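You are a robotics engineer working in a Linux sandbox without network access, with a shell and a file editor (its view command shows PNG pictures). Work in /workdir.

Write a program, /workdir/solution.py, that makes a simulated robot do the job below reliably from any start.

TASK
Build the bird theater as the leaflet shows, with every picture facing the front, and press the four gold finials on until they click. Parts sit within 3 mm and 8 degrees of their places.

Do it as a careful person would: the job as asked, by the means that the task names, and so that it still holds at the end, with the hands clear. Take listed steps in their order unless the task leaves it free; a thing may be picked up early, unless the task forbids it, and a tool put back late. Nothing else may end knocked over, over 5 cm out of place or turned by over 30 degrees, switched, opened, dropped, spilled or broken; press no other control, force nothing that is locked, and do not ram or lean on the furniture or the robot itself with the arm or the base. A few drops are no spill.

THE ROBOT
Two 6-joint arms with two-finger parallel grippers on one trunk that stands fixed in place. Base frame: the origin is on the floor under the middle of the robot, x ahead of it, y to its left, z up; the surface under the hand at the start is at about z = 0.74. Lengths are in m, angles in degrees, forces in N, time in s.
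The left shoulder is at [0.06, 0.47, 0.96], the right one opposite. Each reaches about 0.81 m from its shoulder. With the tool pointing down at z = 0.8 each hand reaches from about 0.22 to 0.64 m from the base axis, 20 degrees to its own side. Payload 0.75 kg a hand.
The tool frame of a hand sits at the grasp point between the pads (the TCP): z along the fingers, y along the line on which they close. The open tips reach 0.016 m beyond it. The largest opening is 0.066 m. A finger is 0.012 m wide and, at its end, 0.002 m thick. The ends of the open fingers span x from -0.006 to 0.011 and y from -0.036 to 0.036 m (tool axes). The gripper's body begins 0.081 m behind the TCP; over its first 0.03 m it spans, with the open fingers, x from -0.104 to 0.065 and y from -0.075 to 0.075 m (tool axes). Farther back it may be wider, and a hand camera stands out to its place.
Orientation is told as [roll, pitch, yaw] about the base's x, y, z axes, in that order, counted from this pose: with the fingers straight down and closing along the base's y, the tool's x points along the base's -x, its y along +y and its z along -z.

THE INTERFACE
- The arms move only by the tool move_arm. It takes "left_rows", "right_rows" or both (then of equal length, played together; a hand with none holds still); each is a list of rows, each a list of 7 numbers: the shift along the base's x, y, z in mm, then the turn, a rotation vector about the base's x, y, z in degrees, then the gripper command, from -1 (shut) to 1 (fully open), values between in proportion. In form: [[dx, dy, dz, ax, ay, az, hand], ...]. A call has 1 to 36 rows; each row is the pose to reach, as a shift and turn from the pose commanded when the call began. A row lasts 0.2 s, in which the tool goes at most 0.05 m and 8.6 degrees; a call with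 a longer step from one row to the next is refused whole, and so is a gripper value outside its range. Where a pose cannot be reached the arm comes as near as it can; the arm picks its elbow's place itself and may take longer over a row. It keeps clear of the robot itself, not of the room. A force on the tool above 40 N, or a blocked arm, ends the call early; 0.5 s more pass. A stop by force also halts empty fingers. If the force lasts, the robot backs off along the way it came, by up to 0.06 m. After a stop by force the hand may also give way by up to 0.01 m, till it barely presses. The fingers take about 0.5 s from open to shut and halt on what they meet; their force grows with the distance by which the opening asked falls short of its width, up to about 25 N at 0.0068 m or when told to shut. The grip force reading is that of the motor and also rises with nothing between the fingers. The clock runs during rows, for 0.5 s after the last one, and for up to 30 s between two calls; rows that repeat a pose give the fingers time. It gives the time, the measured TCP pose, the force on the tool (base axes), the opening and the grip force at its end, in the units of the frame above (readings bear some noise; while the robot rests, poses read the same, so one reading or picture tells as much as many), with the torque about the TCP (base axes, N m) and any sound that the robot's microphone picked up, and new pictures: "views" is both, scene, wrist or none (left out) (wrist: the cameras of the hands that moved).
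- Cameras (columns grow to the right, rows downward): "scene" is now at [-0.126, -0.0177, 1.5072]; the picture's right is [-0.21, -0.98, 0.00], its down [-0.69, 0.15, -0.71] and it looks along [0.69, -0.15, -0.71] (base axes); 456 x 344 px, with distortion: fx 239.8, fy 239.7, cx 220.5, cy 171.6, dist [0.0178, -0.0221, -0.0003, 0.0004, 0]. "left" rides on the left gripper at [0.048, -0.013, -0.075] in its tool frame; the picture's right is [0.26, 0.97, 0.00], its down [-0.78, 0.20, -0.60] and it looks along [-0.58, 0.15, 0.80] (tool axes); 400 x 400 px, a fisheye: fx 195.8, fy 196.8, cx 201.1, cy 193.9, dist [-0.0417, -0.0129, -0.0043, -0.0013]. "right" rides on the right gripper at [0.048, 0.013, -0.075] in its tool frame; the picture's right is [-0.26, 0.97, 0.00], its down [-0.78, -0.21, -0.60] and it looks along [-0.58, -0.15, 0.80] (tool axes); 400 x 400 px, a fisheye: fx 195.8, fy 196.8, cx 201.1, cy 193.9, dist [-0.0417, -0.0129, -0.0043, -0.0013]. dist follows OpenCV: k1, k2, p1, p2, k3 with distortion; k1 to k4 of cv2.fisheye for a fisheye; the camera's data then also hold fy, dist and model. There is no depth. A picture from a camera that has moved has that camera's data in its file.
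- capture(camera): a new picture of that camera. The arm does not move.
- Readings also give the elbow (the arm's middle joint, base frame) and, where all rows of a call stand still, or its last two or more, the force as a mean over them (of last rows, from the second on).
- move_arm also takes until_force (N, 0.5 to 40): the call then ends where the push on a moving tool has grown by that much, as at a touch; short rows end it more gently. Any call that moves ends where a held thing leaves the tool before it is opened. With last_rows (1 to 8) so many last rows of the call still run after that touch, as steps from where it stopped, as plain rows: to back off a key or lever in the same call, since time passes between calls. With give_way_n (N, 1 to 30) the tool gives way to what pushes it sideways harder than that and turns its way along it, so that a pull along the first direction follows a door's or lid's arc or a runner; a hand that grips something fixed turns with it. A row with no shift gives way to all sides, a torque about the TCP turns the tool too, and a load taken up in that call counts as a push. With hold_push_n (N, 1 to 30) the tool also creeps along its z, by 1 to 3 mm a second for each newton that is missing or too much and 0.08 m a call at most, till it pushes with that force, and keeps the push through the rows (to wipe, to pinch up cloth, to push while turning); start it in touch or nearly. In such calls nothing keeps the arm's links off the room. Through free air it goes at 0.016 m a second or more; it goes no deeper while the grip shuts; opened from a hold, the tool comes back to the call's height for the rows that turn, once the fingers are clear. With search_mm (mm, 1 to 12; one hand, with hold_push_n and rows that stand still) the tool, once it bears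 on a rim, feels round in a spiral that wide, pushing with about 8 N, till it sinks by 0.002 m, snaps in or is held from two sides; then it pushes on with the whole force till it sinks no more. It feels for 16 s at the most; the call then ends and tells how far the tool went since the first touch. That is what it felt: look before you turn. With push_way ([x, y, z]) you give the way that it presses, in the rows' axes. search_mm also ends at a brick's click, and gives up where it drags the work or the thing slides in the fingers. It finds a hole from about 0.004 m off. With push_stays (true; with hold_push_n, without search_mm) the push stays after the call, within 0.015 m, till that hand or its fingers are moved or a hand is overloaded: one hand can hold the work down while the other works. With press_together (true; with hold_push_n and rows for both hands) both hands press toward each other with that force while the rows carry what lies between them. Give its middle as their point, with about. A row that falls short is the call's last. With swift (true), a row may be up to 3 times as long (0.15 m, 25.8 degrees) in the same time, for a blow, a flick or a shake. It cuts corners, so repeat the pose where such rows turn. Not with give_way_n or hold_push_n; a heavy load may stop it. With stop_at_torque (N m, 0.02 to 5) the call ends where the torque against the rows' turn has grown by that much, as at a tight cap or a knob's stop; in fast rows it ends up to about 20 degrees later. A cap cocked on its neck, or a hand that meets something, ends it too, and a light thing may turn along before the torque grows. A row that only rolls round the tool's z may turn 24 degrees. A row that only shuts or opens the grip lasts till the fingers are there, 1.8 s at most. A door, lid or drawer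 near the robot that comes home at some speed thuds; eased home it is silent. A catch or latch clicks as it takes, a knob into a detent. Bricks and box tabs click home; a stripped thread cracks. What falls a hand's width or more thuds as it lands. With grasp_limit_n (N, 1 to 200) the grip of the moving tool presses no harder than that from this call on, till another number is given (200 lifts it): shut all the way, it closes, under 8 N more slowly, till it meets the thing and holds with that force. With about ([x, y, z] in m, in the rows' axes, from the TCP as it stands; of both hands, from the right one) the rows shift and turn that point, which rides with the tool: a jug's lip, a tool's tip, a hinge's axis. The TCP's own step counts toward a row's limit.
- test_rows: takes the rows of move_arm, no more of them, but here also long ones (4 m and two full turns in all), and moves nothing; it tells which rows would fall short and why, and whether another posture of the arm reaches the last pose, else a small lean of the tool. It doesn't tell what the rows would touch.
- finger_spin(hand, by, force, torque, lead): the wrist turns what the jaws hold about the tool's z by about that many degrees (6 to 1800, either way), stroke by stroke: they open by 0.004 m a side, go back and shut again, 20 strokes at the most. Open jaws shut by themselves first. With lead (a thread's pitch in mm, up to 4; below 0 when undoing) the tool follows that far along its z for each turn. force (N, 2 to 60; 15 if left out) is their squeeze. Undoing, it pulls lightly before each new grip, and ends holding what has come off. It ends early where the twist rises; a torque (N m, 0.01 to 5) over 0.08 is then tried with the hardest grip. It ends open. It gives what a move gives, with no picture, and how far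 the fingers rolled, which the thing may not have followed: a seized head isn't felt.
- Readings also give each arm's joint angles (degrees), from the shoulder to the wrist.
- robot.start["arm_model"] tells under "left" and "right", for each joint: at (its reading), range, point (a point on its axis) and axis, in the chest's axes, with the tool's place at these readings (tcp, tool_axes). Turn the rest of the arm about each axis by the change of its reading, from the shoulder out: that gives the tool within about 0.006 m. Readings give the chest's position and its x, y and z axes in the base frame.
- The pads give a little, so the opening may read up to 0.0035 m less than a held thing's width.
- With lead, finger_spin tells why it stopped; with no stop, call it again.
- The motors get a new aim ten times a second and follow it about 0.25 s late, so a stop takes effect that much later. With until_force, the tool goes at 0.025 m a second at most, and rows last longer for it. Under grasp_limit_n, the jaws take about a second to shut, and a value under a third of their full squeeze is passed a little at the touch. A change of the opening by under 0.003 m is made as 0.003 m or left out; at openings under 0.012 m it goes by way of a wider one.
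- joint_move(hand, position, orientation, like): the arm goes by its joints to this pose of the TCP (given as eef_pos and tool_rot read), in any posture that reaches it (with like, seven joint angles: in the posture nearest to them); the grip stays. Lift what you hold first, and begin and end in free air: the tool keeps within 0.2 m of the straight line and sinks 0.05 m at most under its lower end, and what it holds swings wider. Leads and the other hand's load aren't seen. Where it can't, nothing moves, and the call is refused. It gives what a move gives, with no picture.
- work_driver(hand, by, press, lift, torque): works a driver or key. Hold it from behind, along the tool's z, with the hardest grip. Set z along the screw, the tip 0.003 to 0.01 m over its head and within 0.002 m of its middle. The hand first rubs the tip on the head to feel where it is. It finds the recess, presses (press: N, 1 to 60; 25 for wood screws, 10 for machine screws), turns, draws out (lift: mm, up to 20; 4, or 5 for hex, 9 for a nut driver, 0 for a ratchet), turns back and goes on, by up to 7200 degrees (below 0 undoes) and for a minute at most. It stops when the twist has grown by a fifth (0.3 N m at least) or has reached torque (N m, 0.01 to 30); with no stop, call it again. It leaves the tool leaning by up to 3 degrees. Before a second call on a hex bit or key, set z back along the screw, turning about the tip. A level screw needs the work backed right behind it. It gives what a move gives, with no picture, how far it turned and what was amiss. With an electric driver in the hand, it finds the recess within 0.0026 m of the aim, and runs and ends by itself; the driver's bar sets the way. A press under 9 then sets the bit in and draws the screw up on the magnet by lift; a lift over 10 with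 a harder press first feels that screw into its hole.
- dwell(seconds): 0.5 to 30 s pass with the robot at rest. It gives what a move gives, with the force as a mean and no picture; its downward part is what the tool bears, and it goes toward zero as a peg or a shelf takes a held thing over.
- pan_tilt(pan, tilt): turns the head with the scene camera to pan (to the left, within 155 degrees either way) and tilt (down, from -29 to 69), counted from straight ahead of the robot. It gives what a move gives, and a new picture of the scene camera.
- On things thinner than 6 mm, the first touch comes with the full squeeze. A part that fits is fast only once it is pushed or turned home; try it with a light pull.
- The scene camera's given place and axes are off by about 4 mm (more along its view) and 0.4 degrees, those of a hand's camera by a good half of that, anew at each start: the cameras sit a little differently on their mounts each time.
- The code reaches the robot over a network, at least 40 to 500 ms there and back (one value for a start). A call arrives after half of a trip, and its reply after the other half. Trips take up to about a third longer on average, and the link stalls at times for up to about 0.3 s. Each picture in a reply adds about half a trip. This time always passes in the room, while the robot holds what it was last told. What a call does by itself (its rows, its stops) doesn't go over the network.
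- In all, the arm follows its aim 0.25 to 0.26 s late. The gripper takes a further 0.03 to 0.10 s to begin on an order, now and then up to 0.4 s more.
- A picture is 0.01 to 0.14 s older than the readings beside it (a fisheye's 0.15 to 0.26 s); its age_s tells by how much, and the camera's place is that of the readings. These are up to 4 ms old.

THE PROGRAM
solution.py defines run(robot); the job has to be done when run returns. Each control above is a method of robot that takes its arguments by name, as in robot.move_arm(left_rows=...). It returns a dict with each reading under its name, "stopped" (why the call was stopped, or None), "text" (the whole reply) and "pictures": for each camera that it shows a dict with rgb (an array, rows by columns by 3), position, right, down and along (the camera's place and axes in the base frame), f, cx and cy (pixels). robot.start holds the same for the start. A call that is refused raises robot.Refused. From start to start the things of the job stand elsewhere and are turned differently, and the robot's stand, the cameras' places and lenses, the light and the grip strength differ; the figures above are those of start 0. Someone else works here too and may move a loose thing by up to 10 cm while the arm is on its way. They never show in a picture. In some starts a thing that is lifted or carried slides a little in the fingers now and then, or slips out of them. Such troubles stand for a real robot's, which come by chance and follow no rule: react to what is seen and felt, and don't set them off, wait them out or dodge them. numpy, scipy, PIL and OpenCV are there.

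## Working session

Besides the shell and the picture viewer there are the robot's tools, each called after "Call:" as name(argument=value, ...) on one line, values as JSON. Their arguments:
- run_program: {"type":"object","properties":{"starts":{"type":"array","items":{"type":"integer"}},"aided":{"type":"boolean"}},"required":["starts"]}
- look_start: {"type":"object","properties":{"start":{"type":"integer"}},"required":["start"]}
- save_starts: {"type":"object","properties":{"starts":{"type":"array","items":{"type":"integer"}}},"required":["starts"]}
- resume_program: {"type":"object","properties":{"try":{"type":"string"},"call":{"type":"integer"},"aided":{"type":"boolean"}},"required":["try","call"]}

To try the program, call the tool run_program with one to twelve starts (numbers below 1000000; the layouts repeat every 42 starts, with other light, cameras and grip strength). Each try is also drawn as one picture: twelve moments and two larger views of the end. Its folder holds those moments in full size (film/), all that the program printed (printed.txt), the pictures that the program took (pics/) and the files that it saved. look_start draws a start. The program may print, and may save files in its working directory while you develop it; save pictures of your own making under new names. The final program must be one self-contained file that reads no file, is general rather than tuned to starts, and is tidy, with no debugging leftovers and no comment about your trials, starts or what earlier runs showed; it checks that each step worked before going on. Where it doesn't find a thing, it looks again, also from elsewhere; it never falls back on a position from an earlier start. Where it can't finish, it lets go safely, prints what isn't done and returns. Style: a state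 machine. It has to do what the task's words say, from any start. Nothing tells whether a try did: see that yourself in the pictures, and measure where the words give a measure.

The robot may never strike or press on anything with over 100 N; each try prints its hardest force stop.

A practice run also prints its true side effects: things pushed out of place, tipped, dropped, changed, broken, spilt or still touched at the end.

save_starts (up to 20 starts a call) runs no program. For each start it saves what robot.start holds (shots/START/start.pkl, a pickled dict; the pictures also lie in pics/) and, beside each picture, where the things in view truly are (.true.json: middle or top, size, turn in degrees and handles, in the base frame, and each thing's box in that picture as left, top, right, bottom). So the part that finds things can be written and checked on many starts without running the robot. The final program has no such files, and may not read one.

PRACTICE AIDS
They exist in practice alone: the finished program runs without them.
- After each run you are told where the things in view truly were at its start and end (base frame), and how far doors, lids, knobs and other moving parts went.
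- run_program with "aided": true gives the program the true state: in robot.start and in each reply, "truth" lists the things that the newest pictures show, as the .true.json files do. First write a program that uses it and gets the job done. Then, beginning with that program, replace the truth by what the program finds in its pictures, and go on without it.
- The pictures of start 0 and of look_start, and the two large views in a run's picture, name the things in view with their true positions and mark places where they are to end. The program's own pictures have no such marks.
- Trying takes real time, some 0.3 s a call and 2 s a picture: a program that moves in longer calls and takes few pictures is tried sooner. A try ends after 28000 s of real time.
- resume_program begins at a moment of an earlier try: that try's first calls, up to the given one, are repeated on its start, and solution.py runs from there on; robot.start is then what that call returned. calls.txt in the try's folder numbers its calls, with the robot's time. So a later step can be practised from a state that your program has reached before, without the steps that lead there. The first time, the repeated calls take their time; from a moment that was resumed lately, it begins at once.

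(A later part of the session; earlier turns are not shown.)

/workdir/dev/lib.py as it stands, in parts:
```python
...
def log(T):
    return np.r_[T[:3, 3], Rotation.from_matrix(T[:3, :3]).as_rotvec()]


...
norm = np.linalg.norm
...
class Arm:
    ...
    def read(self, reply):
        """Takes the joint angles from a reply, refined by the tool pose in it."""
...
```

```bash
cd /workdir/runs; for r in 027_start*; do echo "== $r snaps $(grep -c "heard: snap" $r/out.txt)"; grep "TROUBLE\|BADERR\|CLEAR\|REPLY\|NEAR" $r/out.txt | grep -v "heard: snap'\]" | cut -c1-170 | head -12; done
```

```text
== 027_start182 snaps 4
[451 1078s]   NEAR [16, 26] 3152 0.0s
== 027_start183 snaps 4
[61 176s]   NEAR [0, 25] 12 0.0s
[61 176s]   NEAR [0, 33] 12 0.0s
[316 810s]   NEAR [25, 27] 268 0.0s
[423 1144s]   NEAR [23, 50] 16937 0.1s
== 027_start187 snaps 4
[470 1123s]   CLEAR right things 2@21 of 25
== 027_start198 snaps 4
== 027_start199 snaps 4
[476 1193s]   NEAR [0, 34] 239 0.0s
== 027_start200 snaps 4
[58 149s]   NEAR [0, 24] 13 0.0s
[58 149s]   NEAR [0, 33] 8 0.0s
== 027_start203 snaps 4
[282 675s]   NEAR [19, 25] 530 0.0s
[314 765s] TROUBLE 1 a finial is gone
== 027_start204 snaps 4
[77 226s]   NEAR [11, 12] 7 0.0s
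[77 226s]   NEAR [11, 23] 116 0.0s
[77 226s]   NEAR [11, 23] 57 0.0s
[312 860s] TROUBLE 1 the red card stops short of its seat
== 027_start205 snaps 4
[61 161s]   NEAR [0, 25] 10 0.0s
[61 161s]   NEAR [0, 34] 16 0.0s
== 027_start207 snaps 4
[46 132s]   NEAR [0, 25] 3 0.0s
[46 132s]   NEAR [0, 40] 5 0.0s
[118 301s]   NEAR [30, 14] 74 0.0s
[118 301s]   NEAR [44, 14] 1103 0.0s
== 027_start208 snaps 4
[467 1146s] TROUBLE 1 the finial 1 is not held as it should be
== 027_start209 snaps 4
[59 158s]   NEAR [0, 25] 5 0.0s
[59 158s]   NEAR [0, 33] 5 0.0s
[313 721s]   NEAR [24, 26] 435 0.0s
[344 805s]   NEAR [28, 0] 4877 0.0s
[344 805s]   NEAR [46, 0] 3623 0.0s
[346 813s]   NEAR [0, 22] 12364 0.0s
[346 813s]   NEAR [0, 33] 12274 0.0s
```

```bash
cd /workdir/dev; export OMP_NUM_THREADS=1; cat > final.py <<'E'
# final.py RUN... : last true place of every part, counted from the floor at that moment (aided runs)
import pickle,sys,numpy as np
G={'sky card':(42,0,806),'green hedge card':(21,0,806),'yellow leaf card':(0,0,806),'brown leaf card':(-21,0,806),'red curtain card':(-42,0,806),'robin cutout':(10.5,-11,785),'purple flower cutout':(-10.5,26,780),'fern cutout':(-31.5,-30,778),'theater roof':(0,0,861),
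 'grooved wall':[(0,66,807),(0,-66,807)],'gold finial':[(a*55,b*67,865) for a in(1,-1) for b in(1,-1)]}
for r in sys.argv[1:]:
    L=pickle.load(open(r+'/log.pkl','rb')); last={}
    for n,k,kw,rep in L:
        T=rep.get('truth') or []; fl=[t for t in T if t['name']=='theater floor']
        if not fl or k!='capture': continue
        a=np.radians(fl[0]['yaw']+90); R=np.array([[np.cos(a),np.sin(a),0],[-np.sin(a),np.cos(a),0],[0,0,1]]); o=np.array(fl[0]['centre'])*[1000,1000,0]
        for t in T:
            if t['name'] in G:
                gs=np.atleast_2d(G[t['name']]); d=R@(np.array(t['centre'])*1000-o)-gs; j=np.linalg.norm(d,axis=1).argmin()
                if len(gs)==1 or np.linalg.norm(d[j])<30: last[t['name'][:6]+str(j)]=(np.linalg.norm(d[j]),t['tilt'],(t['yaw']-fl[0]['yaw']+180)%360-180)
    w=max(last,key=lambda k:last[k][0])
    print(r[-8:],len(last),'parts; worst',w,'%.1f mm'%last[w][0],'tilt',max(v[1] for v in last.values()),'yaw',max(abs(v[2]) for k,v in last.items() if k[:4] not in('gold','groo','thea')))
E
python3 final.py ../runs/027_start*; cd ../runs; f(){ grep -v " look \|SNAP\|stops so far" $1/out.txt | awk -F'[][ ]' -v a=$2 -v b=$3 '$2>=a && $2<=b' | cut -c1-150; echo; }; f 027_start203 306 335; f 027_start204 300 322; f 027_start208 458 476
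```

```text
start182 15 parts; worst robin 0 2.5 mm tilt 6 yaw 0.0
start183 15 parts; worst groove0 1.4 mm tilt 0 yaw 1.0
start187 15 parts; worst robin 0 2.5 mm tilt 6 yaw 0.0
start198 15 parts; worst robin 0 2.5 mm tilt 6 yaw 0.0
start199 15 parts; worst robin 0 2.7 mm tilt 6 yaw 0.0
start200 15 parts; worst robin 0 2.7 mm tilt 6 yaw 0.0
start203 15 parts; worst robin 0 3.6 mm tilt 6 yaw 0.0
start204 15 parts; worst red cu0 2.2 mm tilt 0 yaw 0.0
start205 15 parts; worst purple0 1.8 mm tilt 6 yaw 0.0
start207 15 parts; worst green 0 2.0 mm tilt 6 yaw 1.0
start208 15 parts; worst red cu0 1.4 mm tilt 1 yaw 0.0
start209 15 parts; worst robin 0 2.7 mm tilt 6 yaw 0.0
[306 734s]   FITS 0.96 0.95 0.94 0.58
[306 734s] STATE check took 2.0 roof 
[306 734s]   PLACED roof [ 0.4  0.5 -0.2  0.1  0.2  0.1] err -0.6 0.5 -0.7
[306 734s] STATE judge took 0.0 finial 1 
[306 734s] STATE choose took 0.0 finial 1 ('right', 0, -1, 25, -119, 119, 16)
[314 765s]   FIND finial 1 gain -810 presence -0.70 [ -86.4  -308.65    8.29] x [ 0. -0. -1.] z [ 0.93 -0.36  0.  ] 2.4s
[314 765s]   FIND finial 1 gain 2 presence 0.02 [-52.59   8.1   10.89] x [ 0.81  0.59 -0.  ] z [-0.  0.  1.] 2.3s
[314 765s]   FIND finial 2 gain 1512 presence 0.75 [ -47.92 -221.07   10.9 ] x [ 0.99 -0.16  0.  ] z [-0. -0.  1.] 2.4s
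[314 765s]   FIND finial 3 gain 1340 presence 0.72 [ -63.72 -122.75    8.27] x [ 0.  0. -1.] z [ 1.   -0.02  0.  ] 2.4s
[314 765s]   FIND finial 4 gain 1672 presence 0.72 [ -47.85 -187.85    8.28] x [ 0.  0. -1.] z [0.11 0.99 0.  ] 2.3s
[314 765s] TROUBLE 1 a finial is gone
[314 765s] STATE inspect took 14.5 finial 1 
[316 783s] STATE recover took 0.0 finial 1 
[316 783s] STATE look_again took 0.0 finial 1 
[330 808s] STATE survey took 2.2 finial 1 
[330 808s]   REFIT -0.26 -0.15 -0.22
[330 808s]   FIND finial 1 gain 482 presence 0.82 [-113.01 -331.43   10.9 ] x [ 0.78 -0.63  0.  ] z [-0. -0.  1.] 3.5s
[330 808s] STATE take_stock took 6.1 finial 1 
[330 808s] STATE choose took 0.0 finial 1 ('right', 0, -1, 25, -119, 119, 16)

[302 822s]   FITS 0.87 0.83 0.86 0.82 0.41 0.29 0.86 0.87
[302 822s]   HOLD red card [-0.8  0.1  0.5  0.1  0.2 -0.6] err 0.1 -0.1 -1.3
[303 830s]   guide 7 to 83.5 [ 0.71 -0.33 83.03 -0.09  0.02  0.02] [1.4, -1.7, -0.5] 0.8
[304 833s]   guide 4 to 79.0 [ 0.28  0.   77.48 -0.11 -0.01  0.19] [-0.4, 2.0, 1.4] 0.8
[304 833s] STATE engage took 3.6 red card 
[305 835s]   guide 5 to 63.0 [ 0.48  0.54 62.38  0.14 -0.    0.2 ] [1.8, -0.6, 2.8] 0.8
[306 838s]   guide 5 to 46.4 [ 0.71 -0.3  46.43  0.07  0.02 -0.02] [0.7, -0.9, 3.2] 0.8
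[307 841s]   guide 5 to 30.4 [ 0.78 -0.39 29.75 -0.14 -0.07  0.33] [1.5, -0.8, 2.2] 0.8
[308 844s]   guide 5 to 13.7 [-0.04 -0.68 13.47 -0.1  -0.   -0.03] [0.6, -1.8, 2.4] 0.8
[309 847s]   guide 5 to -2.0 [ 2.28 -2.28  4.28 -0.56 -0.28  0.01] [-0.5, 1.4, 15.8] 0.8
[310 855s]   guide 31 to 1.8 [ 1.86 -2.46  4.5  -0.47 -0.33  0.1 ] [-0.7, 0.4, 1.1] 0.8
[311 858s]   guide 6 to -2.5 [ 2.58 -1.8   4.3  -0.46 -0.36  0.02] [0.6, 1.6, 16.0] 0.8
[312 860s] TROUBLE 1 the red card stops short of its seat
[312 860s] STATE seat took 0.1 red card 
[313 865s] STATE recover took 0.0 red card 
[314 867s]   DOUBT
[316 867s]   FITS 0.86 0.83 0.85 0.83 0.38 0.29 0.47 0.75
[316 867s]   HOLD red card [-2.3 -0.  -3.7 -0.5 -0.3 -0.1] err 0.2 0.6 -0.4
[316 867s] STATE carry took 3.6 red card 
[317 875s]   DOUBT
[319 875s]   FITS 0.87 0.84 0.87 0.84 0.40 0.28 0.77 0.87
[319 875s]   HOLD red card [-2.5 -0.  -3.6 -0.5 -0.3 -0.1] err 0.2 0.5 -1.0
[320 883s]   guide 6 to 83.5 [-0.09 -0.05 84.08 -0.06 -0.05 -0.26] [-3.2, 4.3, -2.1] 0.8
[321 886s]   guide 5 to 79.0 [ 2.73 -1.97 83.29 -0.6  -0.41  0.02] [1.5, -0.1, 8.9] 0.8

[458 1125s]   CONFIRM finial 1 0.84 err 0.3 0.0 0.5
[460 1128s]   CONFIRM finial 1 0.82 err -0.0 0.1 0.5
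[464 1138s] STATE fetch took 0.7 finial 1 
[467 1146s]   FITS 0.28 0.07 0.06 -0.02 -0.04 -0.08 0.16 0.18
[467 1146s]   HOLD finial 1 [ 1.5  0.   0.9  0.   0.6 -0. ] err 0.4 0.9 1.4
[467 1146s] TROUBLE 1 the finial 1 is not held as it should be
[467 1146s] STATE carry took 4.1 finial 1 
[468 1152s] STATE recover took 0.0 finial 1 
[471 1156s]   FITS 0.65 0.17 0.58 -0.15 -0.14 -0.25 0.43 0.44
[471 1156s]   HOLD finial 1 [ 1.2 -0.   1.1 -0.   1.5  0. ] err -0.4 0.2 1.1
[471 1156s] STATE carry took 3.8 finial 1 
[474 1162s]   FITS 0.67 0.55 0.56 -0.09 -0.15 -0.25 0.27 0.46
[474 1162s]   HOLD finial 1 [ 0.7  0.   1.8  0.   2.  -0. ] err 0.5 -0.2 0.6
```

```bash
cd /workdir/dev; export OMP_NUM_THREADS=1; cat > lean.py <<'E'
import pickle,sys,re,numpy as np
for r in sys.argv[1:]:
    L=pickle.load(open(r+'/log.pkl','rb')); st={}
    for l in open(r+'/out.txt'):
        m=re.match(r'\[(\d+) \d+s\] STATE (\w+) took \S+ (\S*)',l)
        if m: st.setdefault(int(m[1]),m[2]+':'+m[3][:5])
    ks=sorted(st); out=[]
    for name,gx,gy in(('robin',10.5,-11),('flower',-10.5,26),('fern',-31.5,-30)):
        prev=None; ev=[]
        for n,k,kw,rep in L:
            T=rep.get('truth') or []; fl=[t for t in T if t['name']=='theater floor']; t=[t for t in T if name in t['name']]
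            if not fl or not t: continue
            a=np.radians(fl[0]['yaw']+90); R=np.array([[np.cos(a),np.sin(a)],[-np.sin(a),np.cos(a)]]); d=R@(np.array(t[0]['centre'])-fl[0]['centre'])[:2]*1000-(gx,gy)
            if np.linalg.norm(d)>8 or t[0]['centre'][2]>.787-.005*(name!='robin'): continue
            lean=t[0]['tilt']>3
            if lean!=prev: ev.append('%d@%d(%s)'%(t[0]['tilt'],n,st[min(x for x in ks if x>=n)]))
            prev=lean; last=d
        out.append('%s %s [%.1f %.1f]'%(name[:3],' '.join(ev[-3:]),*last))
    print(r[-3:],' | '.join(out))
E
python3 lean.py ../runs/027_start* ../runs/026_start*; python3 - <<'E'
import pickle
L=pickle.load(open('/workdir/runs/027_start203/log.pkl','rb'))
print([t for t in L[200][3]['truth'] if 'robin' in t['name'] or 'floor' in t['name']])
E
```

```text
182 rob 0@95(engage:robin) 6@98(release:robin) [-2.5 0.0] | flo 0@49(engage:flowe) [0.5 0.0] | fer 1@72(engage:fern) 6@141(choose:wall) [-1.5 1.0]
183 rob 1@96(seat:robin) [0.5 -0.0] | flo 0@48(seat:flowe) [-0.5 -0.0] | fer 1@70(engage:fern) [0.5 1.0]
187 rob 1@93(engage:robin) 4@376(engage:finia) [-2.5 0.0] | flo 0@45(engage:flowe) 6@48(release:flowe) [-1.5 1.0] | fer 0@68(engage:fern) [0.5 1.0]
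198 rob 1@103(seat:robin) 5@105(release:robin) [-2.5 0.0] | flo 0@48(engage:flowe) [0.5 -1.0] | fer 1@79(engage:fern) [0.5 0.0]
199 rob 2@83(engage:robin) 6@311(choose:roof) [-2.5 -1.0] | flo 1@33(engage:flowe) 6@504(put_back:) [-2.5 -0.0] | fer 1@57(engage:fern) [0.5 0.0]
200 rob 0@99(seat:robin) 6@110(fetch:wall) [-2.5 -1.0] | flo 0@45(seat:flowe) [0.5 -0.0] | fer 1@67(engage:fern) [0.5 -0.0]
203 rob 1@80(seat:robin) 6@82(release:robin) [3.5 -1.0] | flo 0@34(seat:flowe) [0.5 -0.0] | fer 0@55(engage:fern) [0.5 0.0]
204 rob 0@96(engage:robin) [0.5 -0.0] | flo 0@47(seat:flowe) [0.5 1.0] | fer 1@71(engage:fern) [0.5 0.0]
205 rob 1@105(seat:robin) [0.5 0.0] | flo 0@47(engage:flowe) 6@533(put_back:) [1.5 -1.0] | fer 1@72(engage:fern) [-0.5 0.0]
207 rob 1@85(seat:robin) [-0.5 -0.0] | flo 1@33(seat:flowe) 6@516(put_back:) [1.5 -1.0] | fer 1@58(engage:fern) [-0.5 0.0]
208 rob 0@97(engage:robin) [0.5 0.0] | flo 1@46(engage:flowe) 4@49(release:flowe) 2@143(choose:wall) [0.5 0.0] | fer 0@71(engage:fern) 6@144(choose:wall) 2@435(seat:finia) [0.5 0.0]
209 rob 1@94(seat:robin) 6@544(put_back:) [2.5 -1.0] | flo 1@46(seat:flowe) 6@48(release:flowe) 1@136(choose:wall) [0.5 -0.0] | fer 1@68(engage:fern) [0.5 0.0]
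142 rob 1@84(seat:robin) [-0.5 -1.0] | flo 0@35(seat:flowe) [0.5 -1.0] | fer 1@60(engage:fern) [-0.5 -0.0]
143 rob 0@92(engage:robin) 6@95(release:robin) 1@327(choose:roof) [0.5 1.0] | flo 2@44(engage:flowe) 6@135(choose:wall) 0@327(choose:roof) [0.5 1.0] | fer 1@67(engage:fern) 6@70(release:fern) 0@327(choose:roof) [0.5 1.0]
144 rob 0@80(seat:robin) 6@128(choose:wall) [-2.5 0.0] | flo 0@32(seat:flowe) [1.5 0.0] | fer 0@55(engage:fern) 5@128(choose:wall) [-2.5 0.0]
146 rob 1@82(seat:robin) [0.7 -0.8] | flo 0@33(seat:flowe) [0.0 -0.2] | fer 0@57(engage:fern) [0.0 -1.6]
147 rob 1@82(seat:robin) [-0.5 -0.0] | flo 1@33(engage:flowe) [-0.5 -0.0] | fer 1@56(engage:fern) 4@59(release:fern) [-1.5 0.0]
149 rob 0@98(seat:robin) 6@360(choose:finia) [-2.5 0.0] | flo 1@36(seat:flowe) 6@360(choose:finia) [-1.5 0.0] | fer 0@59(engage:fern) [-0.5 0.0]
150 rob 2@78(engage:robin) 6@124(choose:wall) 2@503(put_back:) [0.3 -0.2] | flo 0@32(seat:flowe) [-0.0 0.2] | fer 1@54(engage:fern) [-0.0 0.5]
151 rob 1@105(seat:robin) [0.5 0.0] | flo 0@55(seat:flowe) [0.5 0.0] | fer 1@79(engage:fern) [0.5 0.0]
152 rob 1@93(engage:robin) [0.5 1.0] | flo 0@46(seat:flowe) [0.5 -0.0] | fer 0@70(engage:fern) [-0.5 0.0]
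153 rob 1@97(seat:robin) [0.7 0.2] | flo 1@45(seat:flowe) [0.0 0.8] | fer 0@70(engage:fern) [0.0 0.4]
154 rob 0@95(seat:robin) [0.3 -0.2] | flo 0@46(engage:flowe) [-0.0 0.2] | fer 0@69(engage:fern) [0.5 1.0]
155 rob 1@83(seat:robin) 6@85(release:robin) 1@412(release:finia) [0.7 0.2] | flo 0@31(engage:flowe) [0.0 0.8] | fer 1@57(engage:fern) [1.0 0.5]
[{'name': 'robin cutout', 'centre': [0.408, 0.008, 0.785], 'size': [0.03, 0.003, 0.062], 'yaw': -90.0, 'tilt': 6, 'foot_top_z': [0.754, 0.816]}, {'name': 'theater floor', 'centre': [0.395, 0.02, 0.807], 'size': [0.164, 0.136, 0.115], 'yaw': -90.0, 'tilt': 0, 'foot_top_z': [0.75, 0.865]}]
```

```bash
cd /workdir/dev; export OMP_NUM_THREADS=1; sed -n 75,150p src/20_drawing.py; awk 'length>120{print FILENAME":"FNR": "$0}' src/*.py; python3 - <<'E'
import ast,glob,re,collections
s=''.join(open(f).read() for f in sorted(glob.glob('src/*.py'))); t=ast.parse(s)
names=collections.Counter(re.findall(r'[A-Za-z_]\w*',s))
for n in ast.walk(t):
    if isinstance(n,(ast.FunctionDef,ast.ClassDef)) and names[n.name]<2: print('unused',n.name)
    if isinstance(n,ast.Name) and isinstance(n.ctx,ast.Store) and names[n.id]<2: print('unused var',n.id)
    if isinstance(n,ast.Attribute) and isinstance(n.ctx,ast.Store) and names[n.attr]<2: print('unused attr',n.attr)
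    if isinstance(n,ast.FunctionDef):
        used={m.id for m in ast.walk(n) if isinstance(m,ast.Name) and isinstance(m.ctx,ast.Load)}
        for v in [a.arg for a in n.args.args]+[m.id for m in ast.walk(n) if isinstance(m,ast.Name) and isinstance(m.ctx,ast.Store)]:
            if v not in used and v not in('_','self'): print('unused local',n.name,v)
E
```

```text
    def distance(self, points):
        return (points @ self.normals.T - self.offsets).max(-1)

    def surface(self, pitch):
        """Points about a pitch apart on the solid's faces."""
        points = []
        for triangle in self.triangles:
            n = int(norm(triangle - np.roll(triangle, 1, 0), axis=1).max() / pitch) + 1
            points.append(np.array([(i, j, n - i - j) for i in range(n + 1) for j in range(n + 1 - i)]) @ triangle / n)
        points = np.vstack(points)
        return points[np.unique(np.floor(points / pitch), axis=0, return_index=True)[1]]


def box(xs, ys, zs, colour, top=None, **more):
    more.setdefault('faces', [] if top is None else [(Z, top)])
    return Solid(list(itertools.product(xs, ys, zs)), colour, **more)


def lathe(x, y, profile, colour, sides=12, **more):
    """A solid turned about an upright axis; profile: (radius, height) pairs."""
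    grow = 2 / (1 + np.cos(np.pi / sides))
    return Solid([(x + grow * r * np.cos(a), y + grow * r * np.sin(a), z)
                  for r, z in profile for a in np.arange(sides) * 2 * np.pi / sides], colour, **more)


def cast(rays, normals, room):
    """For rays from the origin at the solid normals . x <= room: nearness, the same per front face, and hits."""
    nearness = (normals / room[:, None]).astype(np.float32) @ rays
    fronts = nearness[room < 0]
    entry = fronts.min(0)
    return entry, fronts, entry > nearness[room >= 0].max(0, initial=0)


def draw(lens, camera, things, fine=1):
    """Colour, inverse distance and index of the thing at each pixel. things: (solids, pose) pairs."""
    rays, middles = lens.tiles[fine]
    nearest, face = np.zeros(rays.shape[1:], np.float32), np.zeros(rays.shape[1:], np.int32)
    colours, owners = [np.array([TABLE])], [-1]
    tile_angle, per_tile = 0.92 * lens.TILE / lens.focal[0], rays.shape[2]
    for index, (solids, T) in enumerate(things):
        to_camera, eye = camera[:3, :3].T @ T[:3, :3], apply(inv(T), camera[:3, 3])
        for solid in solids:
            room, normals = solid.offsets - solid.normals @ eye + 1e-6, solid.normals @ to_camera.T
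            wider = room + tile_angle * (norm(solid.middle - eye) + solid.radius)
            if room.min() > -6:
                continue
            tiles = np.flatnonzero(cast(middles, normals, wider)[2]) if wider.min() < 0 else np.arange(len(nearest))
            if not len(tiles):
                continue
            some = rays[:, tiles].reshape(3, -1)
            entry, fronts, hit = cast(some, normals, room)
            hit = np.flatnonzero(hit & (entry > nearest[tiles].ravel()))
            if solid.keep:
                hit = hit[solid.keep((some[:, hit] / entry[hit]).T @ to_camera + eye)]
            at = tiles[hit // per_tile], hit % per_tile
            nearest[at], face[at] = entry[hit], len(owners) + fronts[:, hit].argmin(0)
            upward = solid.normals[room < 0] @ T[2, :3]
            colours.append(solid.colours[room < 0] * (0.72 + 0.28 * upward[:, None]))
            owners += [index] * len(upward)
    face = lens.untile(face, fine)
    rgb = cv2.resize(np.vstack(colours).astype(np.float32)[face], (lens.width, lens.height), interpolation=cv2.INTER_AREA)
    return rgb, lens.untile(nearest, fine)[::fine, ::fine], np.array(owners)[face[::fine, ::fine]]


# ---------------------------------------------------------------------------------------------
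# Matching a drawing's edges with a picture
# ---------------------------------------------------------------------------------------------
OPPONENT = np.array([[1 / 3, 1 / 3, 1 / 3], [0.9, -0.9, 0], [0.45, 0.45, -0.9]], np.float32)


def sample(image, pixels, mode=cv2.INTER_LINEAR):
    flat = pixels.reshape(len(pixels), -1, 2).astype(np.float32)
    values = cv2.remap(image.astype(np.float32), flat[..., 0], flat[..., 1], mode, borderMode=cv2.BORDER_REPLICATE)
    return values.reshape(pixels.shape[:-1] + image.shape[2:])


src/20_drawing.py:135:     rgb = cv2.resize(np.vstack(colours).astype(np.float32)[face], (lens.width, lens.height), interpolation=cv2.INTER_AREA)
src/30_kit.py:70:         solids.append(box((-1.02, 0), both(60), (8, 80), border, keep=lambda points: outside(points) & ~outside(points, 3.2)))
src/30_kit.py:79:     foot = [(stem_colour, itertools.product(both(8), (0, 12))), (stem_colour, itertools.product(both(5), (12, stem_top)))]
src/45_search.py:33:     things = [([box(both(186), both(410), (-12, -10), TABLE)], np.eye(4))] + [(SOLIDS[name], T) for name, T in known.items()]
src/45_search.py:56:     return np.concatenate([tone[..., :1] / 0.22, tone[..., 1:] * np.log1p(chroma / 0.16) / (0.3 * chroma)], -1).astype(np.float32)
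src/45_search.py:92:             expected, shown = tones(colours * (0.72 + 0.28 * (some[:, 2, :3] @ normals.T))[..., None]), sample(layers, pixels)
src/45_search.py:99:         x, y, width, height = cv2.boundingRect(cv2.dilate((nearness > self.nearness).astype(np.uint8), np.ones((13, 13))))
src/45_search.py:150:         part, eye = Body(belief, self.name, None, T, spread(0.1, 0.1)), Body(belief, 'camera', None, np.eye(4), spread(1, 1))
src/45_search.py:185:         poses = [shift(z=z) @ T for z in (0, 5, -5, -10, -15, -20)] + list(self.likeliest(tips @ slides @ inv(tips) @ T, 2))
src/50_arm.py:222:                                        slopes.T * weights @ shifts / 0.25 - prior @ log(inv(self.camera.local.value) @ mount))
src/50_arm.py:251:         for name in ['green card', 'yellow card', 'brown card', 'red card', 'sky card', *SLOTS, 'roof', *WALLS, *FINIALS]:
src/60_skills.py:10: TABLE_AND_STAND = [box((200, 1200), both(900), (700, BOARD_TOP - 10), TABLE), box((-300, 215), both(700), (700, 836), BLACK)]
src/60_skills.py:74:             points = np.vstack([self.outline(self.left, self.left.pose_at(left)), apply(self.left.forearm(left), FOREARM_POINTS)])
src/60_skills.py:117:         return RISKY * near_limits + (max(0, 70 - elbow) / 25) ** 2 + (max(0, 35 - wrist) / 20) ** 2 + (q[0, 5] / 250) ** 2
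src/60_skills.py:127:                     and all(gap(points, other.things(at), 30) >= 30 for at in busy) and gap(sight, other.things(busy[-1])) > 0):
src/60_skills.py:138:                 options.append((cost + crowding(gap(arm.points(T, WIDE_OPEN), self.things() + self.room()) - 6), arm, T))
src/60_skills.py:152:             options = [Grasp(hand_at((RACK[0], RACK[1] + y, 4), 90), 26, 44, abs(y) / 100) for y in (0, -60, 60, -30, 30)]
src/60_skills.py:156:         costs = [grasp.cost + self.strain(arm, self.board.pose @ grasp.tool, 130) + self.strain(arm, goal @ grasp.tool, 130)
src/60_skills.py:192:         way = [T @ start for T in up] + [up[-1] @ displaced(start, part * change) for part in eased(norm(change[:2]) / 6)]
src/60_skills.py:271:         arm.held.local.loosen(amount * spread((1, 0.1, 1), (0.4, 1.6, 0.3)), inv(arm.held.local.value) @ shift(*FINGERTIP))
src/60_skills.py:309:         return self.guide(arm, goal, [(0, 0, now + part * (height - now)) for part in eased(abs(height - now) / pace)], **options)
src/70_builder.py:6:     TOUR = [(-30, 260, 200, 0, 0, 66), (20, 240, 170, 90, 0, 38), (20, 210, 150, 65, 30, 66), (-30, 300, 150, 15, 25, 66)]
src/70_builder.py:165:         if self.step.name in FINIALS and self.part.carrier is self.board and not self.inspected.issuperset(self.interchangeable()):
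src/70_builder.py:303:             done = norm(miss[:2]) < 3 and abs(miss[2]) < (5 if self.felt < 1.8 or miss[2] < 0 else 2.2) and norm(miss[3:5]) < 7
src/70_builder.py:373:         tool = min(tools, key=lambda T: min(self.strain(arm, T, 130), 1e3) + min(self.hindrance(part.name, T, self.grasp.opening), 1e2))
unused Builder
unused run
```

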